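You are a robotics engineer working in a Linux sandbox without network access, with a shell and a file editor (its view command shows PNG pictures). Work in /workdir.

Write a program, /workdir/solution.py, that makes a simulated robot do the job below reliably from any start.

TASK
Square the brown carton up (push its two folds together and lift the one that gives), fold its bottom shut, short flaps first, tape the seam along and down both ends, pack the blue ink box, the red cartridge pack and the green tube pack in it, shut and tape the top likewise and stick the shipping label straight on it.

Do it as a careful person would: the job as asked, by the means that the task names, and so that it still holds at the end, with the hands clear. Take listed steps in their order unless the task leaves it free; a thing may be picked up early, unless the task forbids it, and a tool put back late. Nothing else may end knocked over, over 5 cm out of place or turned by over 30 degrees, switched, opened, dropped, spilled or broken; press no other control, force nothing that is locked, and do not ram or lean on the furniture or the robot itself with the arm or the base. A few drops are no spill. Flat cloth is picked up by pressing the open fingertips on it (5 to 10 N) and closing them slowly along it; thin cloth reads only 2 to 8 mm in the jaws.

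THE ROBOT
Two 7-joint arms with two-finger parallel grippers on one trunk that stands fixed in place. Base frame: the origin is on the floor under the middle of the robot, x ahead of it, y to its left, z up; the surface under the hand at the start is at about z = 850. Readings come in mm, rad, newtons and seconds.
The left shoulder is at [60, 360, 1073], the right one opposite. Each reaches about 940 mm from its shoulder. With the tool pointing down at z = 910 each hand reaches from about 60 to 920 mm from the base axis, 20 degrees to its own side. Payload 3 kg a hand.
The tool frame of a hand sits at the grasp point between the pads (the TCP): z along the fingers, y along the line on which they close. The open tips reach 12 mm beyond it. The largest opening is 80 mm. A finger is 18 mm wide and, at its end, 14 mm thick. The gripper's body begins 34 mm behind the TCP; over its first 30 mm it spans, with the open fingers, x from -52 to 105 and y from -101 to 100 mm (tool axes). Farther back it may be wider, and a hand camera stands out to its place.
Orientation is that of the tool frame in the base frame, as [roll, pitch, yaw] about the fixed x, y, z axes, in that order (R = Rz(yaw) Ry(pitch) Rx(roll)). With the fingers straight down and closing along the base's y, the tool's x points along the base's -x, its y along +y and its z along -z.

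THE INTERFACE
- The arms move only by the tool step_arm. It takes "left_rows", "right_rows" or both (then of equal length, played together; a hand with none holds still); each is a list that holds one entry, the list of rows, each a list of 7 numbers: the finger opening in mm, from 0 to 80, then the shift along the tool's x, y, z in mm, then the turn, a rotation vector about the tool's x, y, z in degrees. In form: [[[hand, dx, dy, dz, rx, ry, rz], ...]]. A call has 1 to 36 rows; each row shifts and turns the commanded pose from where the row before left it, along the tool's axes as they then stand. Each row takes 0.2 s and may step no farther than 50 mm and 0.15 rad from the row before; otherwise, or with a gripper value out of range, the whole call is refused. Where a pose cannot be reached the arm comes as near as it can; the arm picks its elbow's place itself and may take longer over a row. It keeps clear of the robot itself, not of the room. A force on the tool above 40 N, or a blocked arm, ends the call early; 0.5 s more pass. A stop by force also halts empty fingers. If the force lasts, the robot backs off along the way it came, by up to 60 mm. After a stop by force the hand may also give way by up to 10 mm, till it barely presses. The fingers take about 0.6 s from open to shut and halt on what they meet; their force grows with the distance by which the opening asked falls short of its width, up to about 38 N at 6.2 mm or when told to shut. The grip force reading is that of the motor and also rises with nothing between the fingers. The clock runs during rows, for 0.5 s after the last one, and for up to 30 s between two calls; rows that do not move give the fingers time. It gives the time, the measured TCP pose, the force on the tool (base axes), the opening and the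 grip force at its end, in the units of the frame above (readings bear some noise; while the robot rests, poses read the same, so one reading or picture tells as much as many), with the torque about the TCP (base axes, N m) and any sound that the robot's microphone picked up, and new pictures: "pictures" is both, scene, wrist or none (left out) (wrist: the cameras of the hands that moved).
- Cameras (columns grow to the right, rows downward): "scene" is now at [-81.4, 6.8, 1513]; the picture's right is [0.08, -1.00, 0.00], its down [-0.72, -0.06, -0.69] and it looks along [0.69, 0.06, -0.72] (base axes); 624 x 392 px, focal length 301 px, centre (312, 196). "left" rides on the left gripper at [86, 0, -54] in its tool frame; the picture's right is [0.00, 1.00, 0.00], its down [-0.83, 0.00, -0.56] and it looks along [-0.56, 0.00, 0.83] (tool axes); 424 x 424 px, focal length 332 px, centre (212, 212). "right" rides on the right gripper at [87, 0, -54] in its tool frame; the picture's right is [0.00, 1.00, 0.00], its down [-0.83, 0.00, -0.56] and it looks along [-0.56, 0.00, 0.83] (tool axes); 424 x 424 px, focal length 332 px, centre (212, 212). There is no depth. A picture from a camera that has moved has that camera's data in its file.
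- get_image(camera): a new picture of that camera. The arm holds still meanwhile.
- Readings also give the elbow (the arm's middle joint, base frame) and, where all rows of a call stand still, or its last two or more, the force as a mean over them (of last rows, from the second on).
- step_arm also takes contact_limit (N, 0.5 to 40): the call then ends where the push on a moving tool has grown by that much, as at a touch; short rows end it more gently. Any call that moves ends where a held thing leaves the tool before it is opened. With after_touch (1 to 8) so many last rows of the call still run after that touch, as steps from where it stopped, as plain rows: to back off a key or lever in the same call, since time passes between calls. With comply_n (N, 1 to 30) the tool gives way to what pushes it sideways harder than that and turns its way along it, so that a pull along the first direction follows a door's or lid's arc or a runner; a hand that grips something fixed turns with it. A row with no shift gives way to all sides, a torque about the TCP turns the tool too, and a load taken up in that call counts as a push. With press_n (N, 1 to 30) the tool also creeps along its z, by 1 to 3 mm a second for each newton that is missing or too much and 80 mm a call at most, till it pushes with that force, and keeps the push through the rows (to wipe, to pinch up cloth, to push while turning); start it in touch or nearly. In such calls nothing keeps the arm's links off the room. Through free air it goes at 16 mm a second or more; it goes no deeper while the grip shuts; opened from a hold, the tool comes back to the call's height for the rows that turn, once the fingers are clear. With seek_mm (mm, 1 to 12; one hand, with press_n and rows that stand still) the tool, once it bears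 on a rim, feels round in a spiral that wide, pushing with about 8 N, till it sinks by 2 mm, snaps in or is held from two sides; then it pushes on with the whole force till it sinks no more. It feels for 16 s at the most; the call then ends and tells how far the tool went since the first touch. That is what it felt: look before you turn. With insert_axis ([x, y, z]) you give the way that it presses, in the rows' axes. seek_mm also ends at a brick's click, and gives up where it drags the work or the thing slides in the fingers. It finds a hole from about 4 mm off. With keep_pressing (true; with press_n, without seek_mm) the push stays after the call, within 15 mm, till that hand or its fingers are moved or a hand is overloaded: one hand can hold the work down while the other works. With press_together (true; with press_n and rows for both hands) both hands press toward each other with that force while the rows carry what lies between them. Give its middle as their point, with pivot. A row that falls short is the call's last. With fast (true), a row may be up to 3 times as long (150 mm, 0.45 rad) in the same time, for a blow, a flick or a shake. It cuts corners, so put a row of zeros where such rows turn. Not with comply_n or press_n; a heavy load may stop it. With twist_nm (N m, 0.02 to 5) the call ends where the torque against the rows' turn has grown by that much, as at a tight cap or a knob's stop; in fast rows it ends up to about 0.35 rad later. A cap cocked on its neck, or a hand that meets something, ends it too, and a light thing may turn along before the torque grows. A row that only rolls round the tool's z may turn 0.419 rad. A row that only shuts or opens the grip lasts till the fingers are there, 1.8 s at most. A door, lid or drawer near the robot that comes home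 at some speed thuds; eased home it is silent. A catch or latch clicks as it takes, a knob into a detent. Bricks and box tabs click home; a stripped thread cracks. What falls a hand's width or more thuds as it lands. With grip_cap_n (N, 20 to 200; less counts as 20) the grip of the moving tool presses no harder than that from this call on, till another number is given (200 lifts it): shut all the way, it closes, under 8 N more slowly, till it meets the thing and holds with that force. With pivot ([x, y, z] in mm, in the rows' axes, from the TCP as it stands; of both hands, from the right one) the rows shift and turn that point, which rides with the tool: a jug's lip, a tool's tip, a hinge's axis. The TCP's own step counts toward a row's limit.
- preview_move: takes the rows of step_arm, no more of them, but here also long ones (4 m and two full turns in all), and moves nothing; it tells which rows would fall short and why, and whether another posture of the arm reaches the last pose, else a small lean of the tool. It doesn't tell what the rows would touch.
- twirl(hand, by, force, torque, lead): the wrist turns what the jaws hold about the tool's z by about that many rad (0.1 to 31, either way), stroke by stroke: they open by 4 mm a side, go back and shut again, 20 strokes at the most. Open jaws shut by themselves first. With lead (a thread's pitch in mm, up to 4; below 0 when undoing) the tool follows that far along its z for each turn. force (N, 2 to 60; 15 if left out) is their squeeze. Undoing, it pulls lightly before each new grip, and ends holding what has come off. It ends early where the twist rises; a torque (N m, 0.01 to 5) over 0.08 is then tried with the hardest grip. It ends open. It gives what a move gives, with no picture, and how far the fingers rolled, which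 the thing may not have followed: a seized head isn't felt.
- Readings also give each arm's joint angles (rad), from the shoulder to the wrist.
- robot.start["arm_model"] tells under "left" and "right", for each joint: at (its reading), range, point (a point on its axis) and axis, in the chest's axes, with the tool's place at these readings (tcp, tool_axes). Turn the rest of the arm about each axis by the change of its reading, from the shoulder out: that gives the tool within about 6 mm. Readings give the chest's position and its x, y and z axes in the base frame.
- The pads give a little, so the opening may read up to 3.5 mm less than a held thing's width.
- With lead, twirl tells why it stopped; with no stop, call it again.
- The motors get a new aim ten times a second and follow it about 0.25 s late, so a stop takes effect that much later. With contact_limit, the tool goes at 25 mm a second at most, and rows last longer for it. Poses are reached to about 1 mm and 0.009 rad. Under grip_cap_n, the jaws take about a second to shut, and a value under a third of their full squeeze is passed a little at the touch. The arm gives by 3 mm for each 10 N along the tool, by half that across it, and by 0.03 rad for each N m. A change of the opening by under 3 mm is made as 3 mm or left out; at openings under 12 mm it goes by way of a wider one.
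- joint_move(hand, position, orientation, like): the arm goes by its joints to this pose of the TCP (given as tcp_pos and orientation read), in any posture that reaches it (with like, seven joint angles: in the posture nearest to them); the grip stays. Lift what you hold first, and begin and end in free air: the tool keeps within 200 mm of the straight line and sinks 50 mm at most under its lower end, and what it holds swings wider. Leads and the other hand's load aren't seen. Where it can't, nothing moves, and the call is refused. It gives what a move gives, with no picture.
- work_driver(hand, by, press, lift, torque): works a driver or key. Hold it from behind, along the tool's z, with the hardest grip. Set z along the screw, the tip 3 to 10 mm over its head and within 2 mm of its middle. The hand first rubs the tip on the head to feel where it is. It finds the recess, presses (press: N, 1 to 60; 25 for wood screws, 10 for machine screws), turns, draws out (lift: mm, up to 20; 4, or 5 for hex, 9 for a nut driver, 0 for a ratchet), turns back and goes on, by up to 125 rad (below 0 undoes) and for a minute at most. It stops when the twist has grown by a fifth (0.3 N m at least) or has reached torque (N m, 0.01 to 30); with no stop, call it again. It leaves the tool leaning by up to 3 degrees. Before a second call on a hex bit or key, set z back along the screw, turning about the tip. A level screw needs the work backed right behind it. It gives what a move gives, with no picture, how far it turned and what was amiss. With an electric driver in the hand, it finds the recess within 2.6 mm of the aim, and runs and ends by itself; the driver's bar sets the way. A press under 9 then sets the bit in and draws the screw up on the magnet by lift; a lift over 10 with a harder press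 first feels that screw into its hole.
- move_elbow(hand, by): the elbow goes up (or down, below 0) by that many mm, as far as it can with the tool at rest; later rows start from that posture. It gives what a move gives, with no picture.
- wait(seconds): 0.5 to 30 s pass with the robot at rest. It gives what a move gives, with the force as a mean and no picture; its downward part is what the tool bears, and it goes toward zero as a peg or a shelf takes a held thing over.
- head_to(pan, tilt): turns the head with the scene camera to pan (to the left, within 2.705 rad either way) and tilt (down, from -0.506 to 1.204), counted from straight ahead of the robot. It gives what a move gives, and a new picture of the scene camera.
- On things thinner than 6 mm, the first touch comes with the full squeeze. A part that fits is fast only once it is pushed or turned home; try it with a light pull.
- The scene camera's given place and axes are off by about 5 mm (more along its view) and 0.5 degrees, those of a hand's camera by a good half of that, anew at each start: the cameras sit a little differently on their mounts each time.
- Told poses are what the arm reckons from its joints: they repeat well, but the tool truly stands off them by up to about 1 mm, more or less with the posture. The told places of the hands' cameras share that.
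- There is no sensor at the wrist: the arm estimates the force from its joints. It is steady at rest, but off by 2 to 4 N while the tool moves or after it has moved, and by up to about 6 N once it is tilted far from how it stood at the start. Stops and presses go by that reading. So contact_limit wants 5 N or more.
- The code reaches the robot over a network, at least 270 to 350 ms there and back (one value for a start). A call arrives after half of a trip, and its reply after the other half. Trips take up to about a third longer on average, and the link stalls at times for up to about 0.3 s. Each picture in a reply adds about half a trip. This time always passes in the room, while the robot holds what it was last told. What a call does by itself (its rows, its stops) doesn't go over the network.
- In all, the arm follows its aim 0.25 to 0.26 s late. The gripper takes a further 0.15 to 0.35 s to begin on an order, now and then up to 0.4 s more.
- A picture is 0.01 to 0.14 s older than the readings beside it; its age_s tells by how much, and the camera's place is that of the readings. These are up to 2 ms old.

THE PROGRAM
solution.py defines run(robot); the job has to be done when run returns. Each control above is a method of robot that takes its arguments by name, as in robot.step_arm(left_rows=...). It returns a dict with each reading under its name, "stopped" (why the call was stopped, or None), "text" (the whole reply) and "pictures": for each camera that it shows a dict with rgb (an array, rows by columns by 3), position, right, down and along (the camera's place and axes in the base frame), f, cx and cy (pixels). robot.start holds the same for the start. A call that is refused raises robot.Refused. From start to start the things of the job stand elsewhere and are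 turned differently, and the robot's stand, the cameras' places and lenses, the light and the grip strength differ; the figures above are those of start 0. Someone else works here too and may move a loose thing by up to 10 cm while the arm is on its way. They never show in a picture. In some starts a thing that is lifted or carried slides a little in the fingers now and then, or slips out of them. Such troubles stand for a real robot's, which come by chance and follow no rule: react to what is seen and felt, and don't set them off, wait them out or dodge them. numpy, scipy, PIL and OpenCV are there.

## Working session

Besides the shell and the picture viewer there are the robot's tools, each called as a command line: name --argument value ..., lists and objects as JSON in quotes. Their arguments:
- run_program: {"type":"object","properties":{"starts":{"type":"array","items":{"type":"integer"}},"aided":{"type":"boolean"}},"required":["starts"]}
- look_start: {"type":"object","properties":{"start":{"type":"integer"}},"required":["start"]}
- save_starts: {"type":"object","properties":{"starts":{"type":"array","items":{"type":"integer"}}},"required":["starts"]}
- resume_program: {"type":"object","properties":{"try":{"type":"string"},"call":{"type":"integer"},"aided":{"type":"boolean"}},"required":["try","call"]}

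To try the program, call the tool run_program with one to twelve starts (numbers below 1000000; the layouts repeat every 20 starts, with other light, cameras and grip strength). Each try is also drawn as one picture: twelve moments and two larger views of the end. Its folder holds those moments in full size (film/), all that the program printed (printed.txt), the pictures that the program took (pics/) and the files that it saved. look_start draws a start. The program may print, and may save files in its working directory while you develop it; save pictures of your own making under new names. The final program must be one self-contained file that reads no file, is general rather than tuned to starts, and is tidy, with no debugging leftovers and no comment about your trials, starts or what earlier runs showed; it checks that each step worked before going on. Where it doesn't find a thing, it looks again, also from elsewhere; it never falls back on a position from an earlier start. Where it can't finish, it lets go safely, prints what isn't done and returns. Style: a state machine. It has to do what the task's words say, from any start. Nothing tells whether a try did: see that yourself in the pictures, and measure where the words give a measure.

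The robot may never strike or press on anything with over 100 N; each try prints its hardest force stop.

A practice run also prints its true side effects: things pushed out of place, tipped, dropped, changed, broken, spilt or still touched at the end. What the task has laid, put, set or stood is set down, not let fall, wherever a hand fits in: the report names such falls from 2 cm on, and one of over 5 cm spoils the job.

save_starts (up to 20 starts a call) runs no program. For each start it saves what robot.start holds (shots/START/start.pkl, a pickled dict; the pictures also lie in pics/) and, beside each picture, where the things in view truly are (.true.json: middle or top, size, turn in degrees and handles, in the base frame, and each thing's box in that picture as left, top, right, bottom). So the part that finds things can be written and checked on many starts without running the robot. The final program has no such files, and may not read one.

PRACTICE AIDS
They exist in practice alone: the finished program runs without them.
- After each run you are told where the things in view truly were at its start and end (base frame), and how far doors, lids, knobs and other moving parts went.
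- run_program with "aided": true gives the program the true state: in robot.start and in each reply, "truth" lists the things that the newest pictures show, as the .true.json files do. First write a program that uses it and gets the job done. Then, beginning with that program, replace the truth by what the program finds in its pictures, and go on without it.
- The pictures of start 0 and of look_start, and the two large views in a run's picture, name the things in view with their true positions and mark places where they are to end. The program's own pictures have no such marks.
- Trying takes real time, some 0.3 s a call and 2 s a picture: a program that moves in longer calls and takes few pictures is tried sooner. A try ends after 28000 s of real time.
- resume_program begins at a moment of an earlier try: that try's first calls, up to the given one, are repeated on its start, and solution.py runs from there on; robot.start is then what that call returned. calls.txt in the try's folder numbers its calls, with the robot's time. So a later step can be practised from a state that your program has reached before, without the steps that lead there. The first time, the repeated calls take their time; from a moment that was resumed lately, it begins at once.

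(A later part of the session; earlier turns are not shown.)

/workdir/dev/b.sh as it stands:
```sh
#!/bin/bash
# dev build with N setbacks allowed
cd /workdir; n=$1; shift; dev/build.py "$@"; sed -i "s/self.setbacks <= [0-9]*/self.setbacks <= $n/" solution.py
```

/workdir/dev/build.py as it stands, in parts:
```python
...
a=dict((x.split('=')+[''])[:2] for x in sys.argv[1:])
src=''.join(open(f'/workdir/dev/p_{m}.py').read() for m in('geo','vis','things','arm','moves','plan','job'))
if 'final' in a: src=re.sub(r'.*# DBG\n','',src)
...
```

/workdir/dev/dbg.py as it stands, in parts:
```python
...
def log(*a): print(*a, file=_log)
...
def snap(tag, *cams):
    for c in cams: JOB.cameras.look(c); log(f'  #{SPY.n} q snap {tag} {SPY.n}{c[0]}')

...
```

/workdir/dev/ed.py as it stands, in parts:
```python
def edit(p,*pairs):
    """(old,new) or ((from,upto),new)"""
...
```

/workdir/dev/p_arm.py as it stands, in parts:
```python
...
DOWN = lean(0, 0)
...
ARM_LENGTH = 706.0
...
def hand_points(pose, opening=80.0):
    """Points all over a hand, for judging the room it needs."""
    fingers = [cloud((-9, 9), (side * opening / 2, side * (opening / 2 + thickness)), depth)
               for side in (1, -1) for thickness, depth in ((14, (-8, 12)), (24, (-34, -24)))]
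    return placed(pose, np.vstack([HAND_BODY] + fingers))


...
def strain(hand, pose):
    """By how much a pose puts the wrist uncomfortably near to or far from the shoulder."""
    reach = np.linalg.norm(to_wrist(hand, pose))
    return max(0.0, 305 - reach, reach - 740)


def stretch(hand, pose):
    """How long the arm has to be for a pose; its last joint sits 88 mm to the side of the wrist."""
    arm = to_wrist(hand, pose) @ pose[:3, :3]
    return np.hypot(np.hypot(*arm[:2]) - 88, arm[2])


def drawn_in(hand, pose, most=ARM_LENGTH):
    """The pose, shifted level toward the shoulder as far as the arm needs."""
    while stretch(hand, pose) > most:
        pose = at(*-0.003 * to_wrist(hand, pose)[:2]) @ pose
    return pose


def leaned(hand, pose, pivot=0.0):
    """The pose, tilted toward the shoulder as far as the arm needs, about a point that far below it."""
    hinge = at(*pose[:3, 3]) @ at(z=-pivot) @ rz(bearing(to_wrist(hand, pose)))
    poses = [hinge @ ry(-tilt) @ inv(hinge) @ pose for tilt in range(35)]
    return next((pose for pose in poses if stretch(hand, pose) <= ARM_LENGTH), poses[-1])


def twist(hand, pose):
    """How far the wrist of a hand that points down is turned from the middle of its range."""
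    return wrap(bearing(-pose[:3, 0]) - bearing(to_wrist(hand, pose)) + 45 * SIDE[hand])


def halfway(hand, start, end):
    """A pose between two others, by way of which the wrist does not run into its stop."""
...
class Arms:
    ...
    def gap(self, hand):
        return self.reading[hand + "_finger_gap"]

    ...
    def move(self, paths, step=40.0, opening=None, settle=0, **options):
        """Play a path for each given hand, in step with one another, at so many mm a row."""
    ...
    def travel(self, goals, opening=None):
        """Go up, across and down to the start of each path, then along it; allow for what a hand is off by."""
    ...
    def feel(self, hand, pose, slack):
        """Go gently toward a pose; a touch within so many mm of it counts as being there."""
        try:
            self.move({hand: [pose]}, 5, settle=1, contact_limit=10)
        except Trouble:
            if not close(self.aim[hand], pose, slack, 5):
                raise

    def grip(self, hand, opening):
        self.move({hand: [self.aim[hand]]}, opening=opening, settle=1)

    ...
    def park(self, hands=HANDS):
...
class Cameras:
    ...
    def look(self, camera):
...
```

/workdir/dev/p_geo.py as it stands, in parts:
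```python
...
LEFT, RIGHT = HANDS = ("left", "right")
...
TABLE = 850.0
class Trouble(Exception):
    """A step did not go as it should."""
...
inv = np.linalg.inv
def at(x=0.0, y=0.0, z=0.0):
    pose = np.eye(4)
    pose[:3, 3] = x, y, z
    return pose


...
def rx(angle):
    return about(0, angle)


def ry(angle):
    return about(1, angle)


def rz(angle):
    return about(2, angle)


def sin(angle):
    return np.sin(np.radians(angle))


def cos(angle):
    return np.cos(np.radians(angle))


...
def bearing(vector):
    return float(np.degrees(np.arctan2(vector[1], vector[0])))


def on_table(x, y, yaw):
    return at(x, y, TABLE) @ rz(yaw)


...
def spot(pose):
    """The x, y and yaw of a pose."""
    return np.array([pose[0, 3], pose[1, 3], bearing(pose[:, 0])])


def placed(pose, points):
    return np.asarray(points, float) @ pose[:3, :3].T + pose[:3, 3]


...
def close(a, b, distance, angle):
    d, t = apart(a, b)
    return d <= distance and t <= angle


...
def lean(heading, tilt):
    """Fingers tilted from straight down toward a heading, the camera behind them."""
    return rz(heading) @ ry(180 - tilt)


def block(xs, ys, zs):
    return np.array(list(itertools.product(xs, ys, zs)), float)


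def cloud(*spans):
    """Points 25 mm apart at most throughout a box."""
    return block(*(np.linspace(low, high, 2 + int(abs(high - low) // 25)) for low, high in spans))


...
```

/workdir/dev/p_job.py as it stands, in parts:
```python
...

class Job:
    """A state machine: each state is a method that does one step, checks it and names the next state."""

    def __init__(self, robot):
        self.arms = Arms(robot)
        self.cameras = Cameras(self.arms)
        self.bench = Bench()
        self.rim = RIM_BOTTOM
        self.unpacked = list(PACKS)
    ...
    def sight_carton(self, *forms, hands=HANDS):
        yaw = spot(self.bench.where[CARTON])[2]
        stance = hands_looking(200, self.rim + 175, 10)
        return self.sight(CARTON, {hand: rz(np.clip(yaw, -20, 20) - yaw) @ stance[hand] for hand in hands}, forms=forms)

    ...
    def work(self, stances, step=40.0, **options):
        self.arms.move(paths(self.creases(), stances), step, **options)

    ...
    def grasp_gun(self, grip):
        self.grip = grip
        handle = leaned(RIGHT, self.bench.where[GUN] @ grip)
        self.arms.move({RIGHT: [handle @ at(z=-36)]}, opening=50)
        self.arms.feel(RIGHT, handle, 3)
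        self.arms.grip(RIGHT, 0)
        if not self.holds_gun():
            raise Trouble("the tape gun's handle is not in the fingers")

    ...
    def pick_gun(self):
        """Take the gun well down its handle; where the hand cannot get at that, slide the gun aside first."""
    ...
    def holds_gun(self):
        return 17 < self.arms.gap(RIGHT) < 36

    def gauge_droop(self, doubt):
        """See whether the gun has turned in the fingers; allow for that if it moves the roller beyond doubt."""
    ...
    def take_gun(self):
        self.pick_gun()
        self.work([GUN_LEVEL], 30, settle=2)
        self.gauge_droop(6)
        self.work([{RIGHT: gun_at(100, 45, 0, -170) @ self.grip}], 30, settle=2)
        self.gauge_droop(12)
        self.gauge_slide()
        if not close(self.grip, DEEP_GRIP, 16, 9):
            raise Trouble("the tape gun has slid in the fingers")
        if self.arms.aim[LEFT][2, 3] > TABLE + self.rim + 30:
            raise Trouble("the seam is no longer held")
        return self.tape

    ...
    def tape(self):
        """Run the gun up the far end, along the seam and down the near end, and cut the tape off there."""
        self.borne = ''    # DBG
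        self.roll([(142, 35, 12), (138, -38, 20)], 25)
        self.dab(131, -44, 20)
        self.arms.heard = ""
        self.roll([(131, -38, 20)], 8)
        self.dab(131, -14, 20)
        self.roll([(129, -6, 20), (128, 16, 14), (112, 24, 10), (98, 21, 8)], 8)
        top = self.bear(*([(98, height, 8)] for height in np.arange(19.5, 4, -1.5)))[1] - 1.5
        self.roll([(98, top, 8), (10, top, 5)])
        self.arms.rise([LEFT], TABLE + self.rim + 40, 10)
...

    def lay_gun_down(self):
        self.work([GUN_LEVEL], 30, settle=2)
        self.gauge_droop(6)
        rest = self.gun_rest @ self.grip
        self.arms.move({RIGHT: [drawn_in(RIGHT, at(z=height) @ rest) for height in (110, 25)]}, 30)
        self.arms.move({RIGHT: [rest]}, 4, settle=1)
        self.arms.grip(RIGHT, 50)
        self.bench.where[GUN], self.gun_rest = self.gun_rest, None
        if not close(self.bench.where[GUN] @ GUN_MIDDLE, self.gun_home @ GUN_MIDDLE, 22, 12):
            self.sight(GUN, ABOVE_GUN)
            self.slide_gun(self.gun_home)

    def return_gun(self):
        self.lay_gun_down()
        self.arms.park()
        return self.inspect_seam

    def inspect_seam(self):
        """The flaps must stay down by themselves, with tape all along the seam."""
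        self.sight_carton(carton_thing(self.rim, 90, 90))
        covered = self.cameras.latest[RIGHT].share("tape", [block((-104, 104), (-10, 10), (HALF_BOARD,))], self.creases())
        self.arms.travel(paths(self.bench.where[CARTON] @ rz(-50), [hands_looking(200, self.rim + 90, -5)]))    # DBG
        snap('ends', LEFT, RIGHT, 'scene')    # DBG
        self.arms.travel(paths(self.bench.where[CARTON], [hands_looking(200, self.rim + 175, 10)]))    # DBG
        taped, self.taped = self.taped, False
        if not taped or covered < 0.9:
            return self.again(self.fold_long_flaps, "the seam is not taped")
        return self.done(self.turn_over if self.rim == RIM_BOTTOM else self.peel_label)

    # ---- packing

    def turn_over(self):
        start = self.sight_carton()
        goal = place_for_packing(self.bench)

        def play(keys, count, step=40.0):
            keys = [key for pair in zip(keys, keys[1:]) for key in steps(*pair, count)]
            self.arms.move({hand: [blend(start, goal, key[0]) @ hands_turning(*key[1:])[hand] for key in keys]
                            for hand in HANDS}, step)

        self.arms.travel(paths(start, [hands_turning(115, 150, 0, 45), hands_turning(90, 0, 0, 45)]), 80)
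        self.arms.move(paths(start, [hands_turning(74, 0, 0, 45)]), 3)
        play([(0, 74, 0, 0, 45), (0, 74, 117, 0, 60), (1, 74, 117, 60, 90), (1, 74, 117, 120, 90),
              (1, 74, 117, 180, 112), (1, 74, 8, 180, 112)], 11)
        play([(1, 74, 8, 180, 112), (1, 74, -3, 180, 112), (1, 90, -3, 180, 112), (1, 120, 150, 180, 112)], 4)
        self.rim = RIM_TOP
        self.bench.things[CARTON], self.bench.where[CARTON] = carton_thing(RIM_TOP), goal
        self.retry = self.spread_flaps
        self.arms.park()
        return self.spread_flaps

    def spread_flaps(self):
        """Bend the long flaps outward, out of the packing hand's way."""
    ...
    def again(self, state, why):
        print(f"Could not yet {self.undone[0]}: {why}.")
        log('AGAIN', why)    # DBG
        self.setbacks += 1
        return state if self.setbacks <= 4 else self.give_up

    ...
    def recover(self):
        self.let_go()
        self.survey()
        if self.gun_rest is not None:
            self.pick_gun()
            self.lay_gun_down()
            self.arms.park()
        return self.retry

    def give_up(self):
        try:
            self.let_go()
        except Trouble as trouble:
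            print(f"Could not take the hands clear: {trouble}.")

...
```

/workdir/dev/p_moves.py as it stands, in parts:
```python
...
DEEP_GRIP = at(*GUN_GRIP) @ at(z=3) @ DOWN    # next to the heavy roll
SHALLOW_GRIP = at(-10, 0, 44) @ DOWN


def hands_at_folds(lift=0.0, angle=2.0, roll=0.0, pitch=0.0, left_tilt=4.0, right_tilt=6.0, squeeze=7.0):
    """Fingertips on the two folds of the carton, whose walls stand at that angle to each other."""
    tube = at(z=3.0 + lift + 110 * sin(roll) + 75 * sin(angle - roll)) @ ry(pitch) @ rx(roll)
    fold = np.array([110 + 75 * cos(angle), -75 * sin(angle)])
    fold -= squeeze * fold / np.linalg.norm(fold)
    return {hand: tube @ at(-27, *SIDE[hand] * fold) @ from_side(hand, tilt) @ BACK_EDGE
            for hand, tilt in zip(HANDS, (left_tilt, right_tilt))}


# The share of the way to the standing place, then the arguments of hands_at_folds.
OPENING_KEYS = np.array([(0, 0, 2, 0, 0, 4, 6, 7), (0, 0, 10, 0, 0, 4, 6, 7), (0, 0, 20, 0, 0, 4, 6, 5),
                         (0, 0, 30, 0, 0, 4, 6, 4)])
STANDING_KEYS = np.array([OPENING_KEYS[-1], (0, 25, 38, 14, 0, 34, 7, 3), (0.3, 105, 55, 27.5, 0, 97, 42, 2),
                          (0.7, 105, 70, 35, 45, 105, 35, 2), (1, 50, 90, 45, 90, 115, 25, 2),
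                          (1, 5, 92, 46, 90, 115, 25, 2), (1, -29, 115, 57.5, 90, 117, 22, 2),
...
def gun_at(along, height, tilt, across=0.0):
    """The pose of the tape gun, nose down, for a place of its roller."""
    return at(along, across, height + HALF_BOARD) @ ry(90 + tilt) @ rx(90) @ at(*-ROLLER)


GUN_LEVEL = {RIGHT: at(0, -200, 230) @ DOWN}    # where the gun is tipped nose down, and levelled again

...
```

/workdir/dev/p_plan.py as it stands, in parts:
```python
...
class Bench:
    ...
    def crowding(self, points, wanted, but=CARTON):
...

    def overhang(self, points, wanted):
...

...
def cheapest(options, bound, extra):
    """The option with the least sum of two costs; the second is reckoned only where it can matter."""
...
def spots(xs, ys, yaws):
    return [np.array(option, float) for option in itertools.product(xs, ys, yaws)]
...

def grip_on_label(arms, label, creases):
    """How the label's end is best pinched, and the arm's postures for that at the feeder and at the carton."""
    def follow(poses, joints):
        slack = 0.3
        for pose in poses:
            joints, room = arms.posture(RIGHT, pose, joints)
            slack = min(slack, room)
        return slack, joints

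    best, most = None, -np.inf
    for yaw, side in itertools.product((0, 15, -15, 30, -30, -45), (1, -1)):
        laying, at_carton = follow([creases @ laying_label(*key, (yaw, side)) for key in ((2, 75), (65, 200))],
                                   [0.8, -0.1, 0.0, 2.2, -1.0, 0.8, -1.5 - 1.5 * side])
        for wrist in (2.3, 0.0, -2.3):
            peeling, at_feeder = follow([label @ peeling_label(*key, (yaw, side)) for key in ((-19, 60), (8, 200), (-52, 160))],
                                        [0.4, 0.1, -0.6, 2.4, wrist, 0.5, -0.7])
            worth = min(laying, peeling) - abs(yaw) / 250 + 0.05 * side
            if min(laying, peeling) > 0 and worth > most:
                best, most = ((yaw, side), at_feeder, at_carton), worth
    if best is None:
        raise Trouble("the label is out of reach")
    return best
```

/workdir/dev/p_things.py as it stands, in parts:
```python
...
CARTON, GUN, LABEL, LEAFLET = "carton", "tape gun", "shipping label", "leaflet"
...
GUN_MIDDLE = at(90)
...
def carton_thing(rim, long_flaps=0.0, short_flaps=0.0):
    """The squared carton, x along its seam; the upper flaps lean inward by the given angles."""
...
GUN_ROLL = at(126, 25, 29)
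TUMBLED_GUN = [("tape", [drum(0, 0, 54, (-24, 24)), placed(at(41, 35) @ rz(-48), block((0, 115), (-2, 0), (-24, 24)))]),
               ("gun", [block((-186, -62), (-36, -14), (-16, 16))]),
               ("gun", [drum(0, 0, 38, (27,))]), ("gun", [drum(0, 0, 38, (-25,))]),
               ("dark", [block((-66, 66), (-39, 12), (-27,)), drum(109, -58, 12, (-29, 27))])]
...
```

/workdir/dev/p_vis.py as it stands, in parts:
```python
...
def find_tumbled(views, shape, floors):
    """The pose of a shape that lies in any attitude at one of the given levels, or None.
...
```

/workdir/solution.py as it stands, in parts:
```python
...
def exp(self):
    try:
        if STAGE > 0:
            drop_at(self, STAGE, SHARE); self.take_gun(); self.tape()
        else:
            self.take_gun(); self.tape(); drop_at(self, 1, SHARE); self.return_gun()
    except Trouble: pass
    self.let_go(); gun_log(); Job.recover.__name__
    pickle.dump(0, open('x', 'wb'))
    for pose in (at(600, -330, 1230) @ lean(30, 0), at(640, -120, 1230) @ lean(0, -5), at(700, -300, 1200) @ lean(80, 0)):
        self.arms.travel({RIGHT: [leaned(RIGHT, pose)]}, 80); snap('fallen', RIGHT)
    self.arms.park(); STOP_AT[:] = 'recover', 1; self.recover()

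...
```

```bash
cd /workdir && python3 - <<'E'
import sys; sys.path.insert(0,'/workdir/dev'); from ed import edit
edit('p_moves.py',('''SHALLOW_GRIP = at(-10, 0, 44) @ DOWN
''','''SHALLOW_GRIP = at(-10, 0, 44) @ DOWN
OVERLOOKS = at(400, -330, 1250) @ lean(20, 0), at(600, -130, 1250) @ lean(0, -10), at(660, -380, 1200) @ lean(85, 0)
GUN_ENDS = at(-42, 0, 29), at(230, -28, 29) @ rz(180)    # x toward the other end


def righting_gun(end):
    """The hand's way that lays the gun hub up when it hangs by an end, from where it is to lie.

    The fingers close along that end's y.  If that runs through the hub, the gun is set on its roll and tipped over.
    """
    rolls = (-90, -70, -45) if abs(end[2, 1]) > 0.5 else (0,)
    ends = [at(z=29 * cos(roll) - 79 * sin(roll) + 2) @ rx(roll) @ at(z=-29) @ end for roll in rolls]
    up = np.sign(ends[0][2, 2])
    way = [ends[0] @ at(along, 0, up * height) @ ry(90 + up * (90 - tilt)) @ at(z=-5)
           for along, height, tilt in ((220, 310, 0), (220, 290, 45), (170, 235, 45), (100, 180, 45), (45, 110, 25), (10, 45, 5))]
    return way + [pose @ ry(90 + up * 90) @ at(z=-5) for pose in ends]
'''),('GUN_LEVEL = {RIGHT: at(0, -200, 230)','GUN_LEVEL = {RIGHT: at(-20, -230, 230)'))
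edit('p_plan.py',('''def grip_on_label(''','''def awkwardness(pose):
    """How badly a pose with the fingers more or less down suits the right arm."""
    return (max(0.0, abs(twist(RIGHT, pose)) - 130) ** 2 + max(0.0, stretch(RIGHT, pose) - ARM_LENGTH) ** 2
            + 0.3 * strain(RIGHT, pose) ** 2)


def grip_on_tumbled_gun(bench, gun):
    """The end by which the gun is best lifted, turned so that the fingers close along its y, and the hand's pose."""
    def effort(option):
        end, pose = option
        return awkwardness(pose) + 800 * (1 + pose[2, 2]) ** 2 + 0.3 * (end - GUN_ENDS[0])[0, 3]

    def trouble(option):
        points = hand_points(option[1])
        from_roll = np.linalg.norm(placed(inv(gun @ GUN_ROLL), points), axis=1).min()
        return bench.crowding(points, 10, GUN) + max(0.0, TABLE + 10 - points[:, 2].min()) ** 2 + max(0.0, 70 - from_roll) ** 2

    ends = [end @ rx(face) for end in GUN_ENDS for face in (0, 90, 180, 270)]
    best = cheapest([(end, gun @ end @ ry(angle) @ at(z=-5)) for end in ends for angle in range(-15, 196, 15)], effort, trouble)
    log('   NOTE grip', best[0][:3, 3], best[0][:3, 1], best[1][:3, 3], best[1][:3, 2], round(twist(RIGHT, best[1])), round(effort(best)), round(trouble(best)))    # DBG
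    if trouble(best) > 1500:
        raise Trouble("the tape gun cannot be got at")
    return best


def place_for_righting(bench, way):
    """Where there is room to lay the hanging gun down, and to take it up again."""
    gun = cloud((-60, 247), (-70, 80), (5, 5))[::2]

    def place(option):
        return on_table(*option) @ inv(GUN_MIDDLE)

    def effort(option):
        return (0.002 * np.sum((option[:2] - (540, -280)) ** 2)
                + sum(awkwardness(place(option) @ pose) for pose in (way[0], way[1], way[-1], DEEP_GRIP)))

    def trouble(option):
        points = placed(place(option), np.vstack([gun, hand_points(way[-1]), hand_points(DEEP_GRIP)]))
        return bench.crowding(points, 25, GUN) + bench.overhang(placed(place(option), block((-60, 247), (0,), (0,))), 50)

    return place(cheapest(spots(range(440, 681, 30), range(-400, -159, 30), range(0, 360, 15)), effort, trouble))


def grip_on_label('''))
edit('p_job.py',('gun_at(100, 45, 0, -170)','gun_at(10, 45, 0, -220)'),('self.roll([(142, 35, 12), (138, -38, 20)], 25)','self.roll([(142, 40, 12)], 40)\n        self.roll([(142, 40, 12), (138, -38, 20)], 25)'),
(('''    def lay_gun_down''','''        self.arms.move({RIGHT: [rest]}'''),'''    def lay_gun_down(self):
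        rest = self.gun_rest @ self.grip
        self.arms.travel({RIGHT: [drawn_in(RIGHT, at(z=25) @ rest)]})
'''),
('''    def return_gun(self):
        self.lay_gun_down()
        self.arms.park()
        return self.inspect_seam
''','''    def return_gun(self):
        self.work([GUN_LEVEL], 30, settle=2)
        self.gauge_droop(6)
        self.lay_gun_down()
        self.arms.park()
        return self.inspect_seam

    def fetch_gun(self):
        """Bring the gun back to its place after it has slipped from the fingers."""
        self.sight_carton(*(carton_thing(self.rim, flaps, 90) for flaps in (51, 90)))
        self.arms.park()
        views = [self.cameras.look("scene")]
        for pose in OVERLOOKS:
            self.arms.travel({RIGHT: [leaned(RIGHT, pose)]}, 80)
            views.append(self.cameras.look(RIGHT))
        roll = find_tumbled(views, TUMBLED_GUN, (TABLE, TABLE + self.rim))
        if roll is None:
            raise Trouble("the tape gun is not in sight")
        gun = roll @ inv(GUN_ROLL)
        self.bench.where[GUN] = lying = on_table(*spot(gun))
        log('   NOTE tumbled', SPY.n, placed(gun, (0, 0, 29)), gun[:3, 0], gun[:3, 2], SPY.truth.get('red tape gun', {}).get('handles'))    # DBG
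        handle = leaned(RIGHT, lying @ SHALLOW_GRIP)
        if not close(gun, lying, 20, 20) or awkwardness(lying @ DEEP_GRIP) + self.bench.crowding(hand_points(handle), 0, GUN) > 100:
            self.right_gun(gun)
            return self.again(self.recover, "the tape gun had to be righted")
        self.pick_gun()
        self.lay_gun_down()
        self.arms.park()
        return self.retry

    def right_gun(self, gun):
        """Lift the gun by one end, so lightly that it swings down, and lay it hub up in the open."""
        end, grip = grip_on_tumbled_gun(self.bench, gun)
        way = righting_gun(end)
        way = list(place_for_righting(self.bench, way) @ np.array(way))
        self.arms.travel({RIGHT: [grip @ at(z=-50)]})
        self.arms.feel(RIGHT, grip, 15)
        self.arms.grip(RIGHT, 0, grip_cap_n=20)
        if self.arms.gap(RIGHT) < 17:
            raise Trouble("the tape gun's end is not in the fingers")
        hanging = at(*grip[:3, 3]) @ at(z=310) @ lean(bearing(-grip[:, 0]), 0)
        aside = at(y=way[0][1, 3] - grip[1, 3]) @ hanging
        self.arms.move({RIGHT: [leaned(RIGHT, hanging), leaned(RIGHT, aside)]}, 15)
        snap('hang', 'scene')    # DBG
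        self.arms.move({RIGHT: [drawn_in(RIGHT, pose) for pose in (halfway(RIGHT, aside, way[0]), *way[:2])]}, 25)
        snap('hang', 'scene')    # DBG
        self.arms.move({RIGHT: way[2:]}, 12, settle=1)
        snap('hang', 'scene')    # DBG
        self.arms.grip(RIGHT, 80)
        self.arms.move({RIGHT: [way[-1] @ at(z=-70)]}, 10)
        snap('hang', 'scene')    # DBG
'''),
('''        self.arms.grip(RIGHT, 0)
        if not self.holds_gun():''','''        self.arms.grip(RIGHT, 0, grip_cap_n=200)
        if not self.holds_gun():'''),
('''            self.lay_gun_down()
        if self.pack_rest''','''            self.return_gun()
        if self.pack_rest'''),
(('''        if self.gun_rest is not None:
            self.pick_gun()''','''    def give_up'''),'''        if self.gun_rest is not None and self.setbacks == SETBACKS_BORNE:
            self.gun_rest = None
            self.undone.append("put the tape gun back")
        return self.retry if self.gun_rest is None else self.fetch_gun

'''),('self.setbacks <= 4','self.setbacks <= SETBACKS_BORNE'),('''class Job:''','''SETBACKS_BORNE = 6    # in any one part of the job


class Job:'''),
('return 17 < self.arms.gap(RIGHT) < 36','return self.grip is not None and 17 < self.arms.gap(RIGHT) < 36'),
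('''        """Bring the gun back to its place after it has slipped from the fingers."""
''','''        """Bring the gun back to its place after it has slipped from the fingers."""
        self.grip = None
'''))
edit('p_arm.py',('''    def grip(self, hand, opening):
        self.move({hand: [self.aim[hand]]}, opening=opening, settle=1)''','''    def grip(self, hand, opening, **options):
        self.move({hand: [self.aim[hand]]}, opening=opening, settle=1, **options)'''))
E
sed -i 's/self.setbacks <= \[0-9\]\*\/self.setbacks <= $n/SETBACKS_BORNE = [0-9]*\/SETBACKS_BORNE = $n/' dev/b.sh; cat dev/b.sh; cat dev/build.py
```

```text
#!/bin/bash
# dev build with N setbacks allowed
cd /workdir; n=$1; shift; dev/build.py "$@"; sed -i "s/SETBACKS_BORNE = [0-9]*/SETBACKS_BORNE = $n/" solution.py
#!/usr/bin/env python3
"""build.py [final] [stop=state:n] [resume=RUN:CALL]"""
import sys,re,glob,zlib,base64,py_compile
a=dict((x.split('=')+[''])[:2] for x in sys.argv[1:])
src=''.join(open(f'/workdir/dev/p_{m}.py').read() for m in('geo','vis','things','arm','moves','plan','job'))
if 'final' in a: src=re.sub(r'.*# DBG\n','',src)
else:
    job=src[src.index('class Job'):]
    defs=set(re.findall(r'    def (\w+)\(self\):',job)); names=sorted(n for n in defs if re.search(r'(self|job)\.'+n+r'\b(?!\()',job))
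    st=(a.get('stop','-')+':1').split(':'); res=''
    if 'resume' in a:
        r,c=a['resume'].split(':'); res=base64.b64encode(zlib.compress(open(glob.glob(f'/workdir/runs/{r}/st{int(c):03d}.st')[0],'rb').read())).decode()
    src+=open('/workdir/dev/dbg.py').read()+f'STATE_NAMES={names}\nSTOP_AT=[{st[0]!r},{st[1]}]\nRESUME={res!r}\nQUIET=True\n'
open('/workdir/solution.py','w').write(src); py_compile.compile('/workdir/solution.py',doraise=True); print(len(src.split('\n')),'lines')
```

```bash
cd /workdir && ls dev && wc -l dev/p_*.py && ls runs | tail -20
```

```text
b.sh
build.py
dbg.py
drop.py
dx.sh
e1.py
e10.py
e11.py
e12.py
e13.py
e14.py
e15.py
e16.py
e17.py
e18.py
e18_label.py
e19.py
e2.py
e3.py
e4.py
e5.py
e6.py
e7.py
e8.py
e9.py
ed.py
ends.py
feas.py
kin.py
lab.py
lay.py
lg.sh
lib0.py
mk.sh
mm.sh
mont.py
p_arm.py
p_geo.py
p_job.py
p_moves.py
p_plan.py
p_things.py
p_vis.py
packchk.py
plans.py
py.sh
s1.py
s2.py
s3.py
s4.py
s5.py
sum.sh
tgun.py
tscene.py
ttube.py
tv.py
vt.py
x.sh
  226 dev/p_arm.py
  139 dev/p_geo.py
  581 dev/p_job.py
  136 dev/p_moves.py
  201 dev/p_plan.py
   70 dev/p_things.py
  218 dev/p_vis.py
 1571 total
058_start55
058_start56
059_start54
060_start52
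061_start54
062_start54
063_start52
064_start54
065_start42
065_start43
065_start48
065_start51
065_start57
065_start58
065_start59
066_start58
067_start48
068_start59
069_start57
070_start43
```

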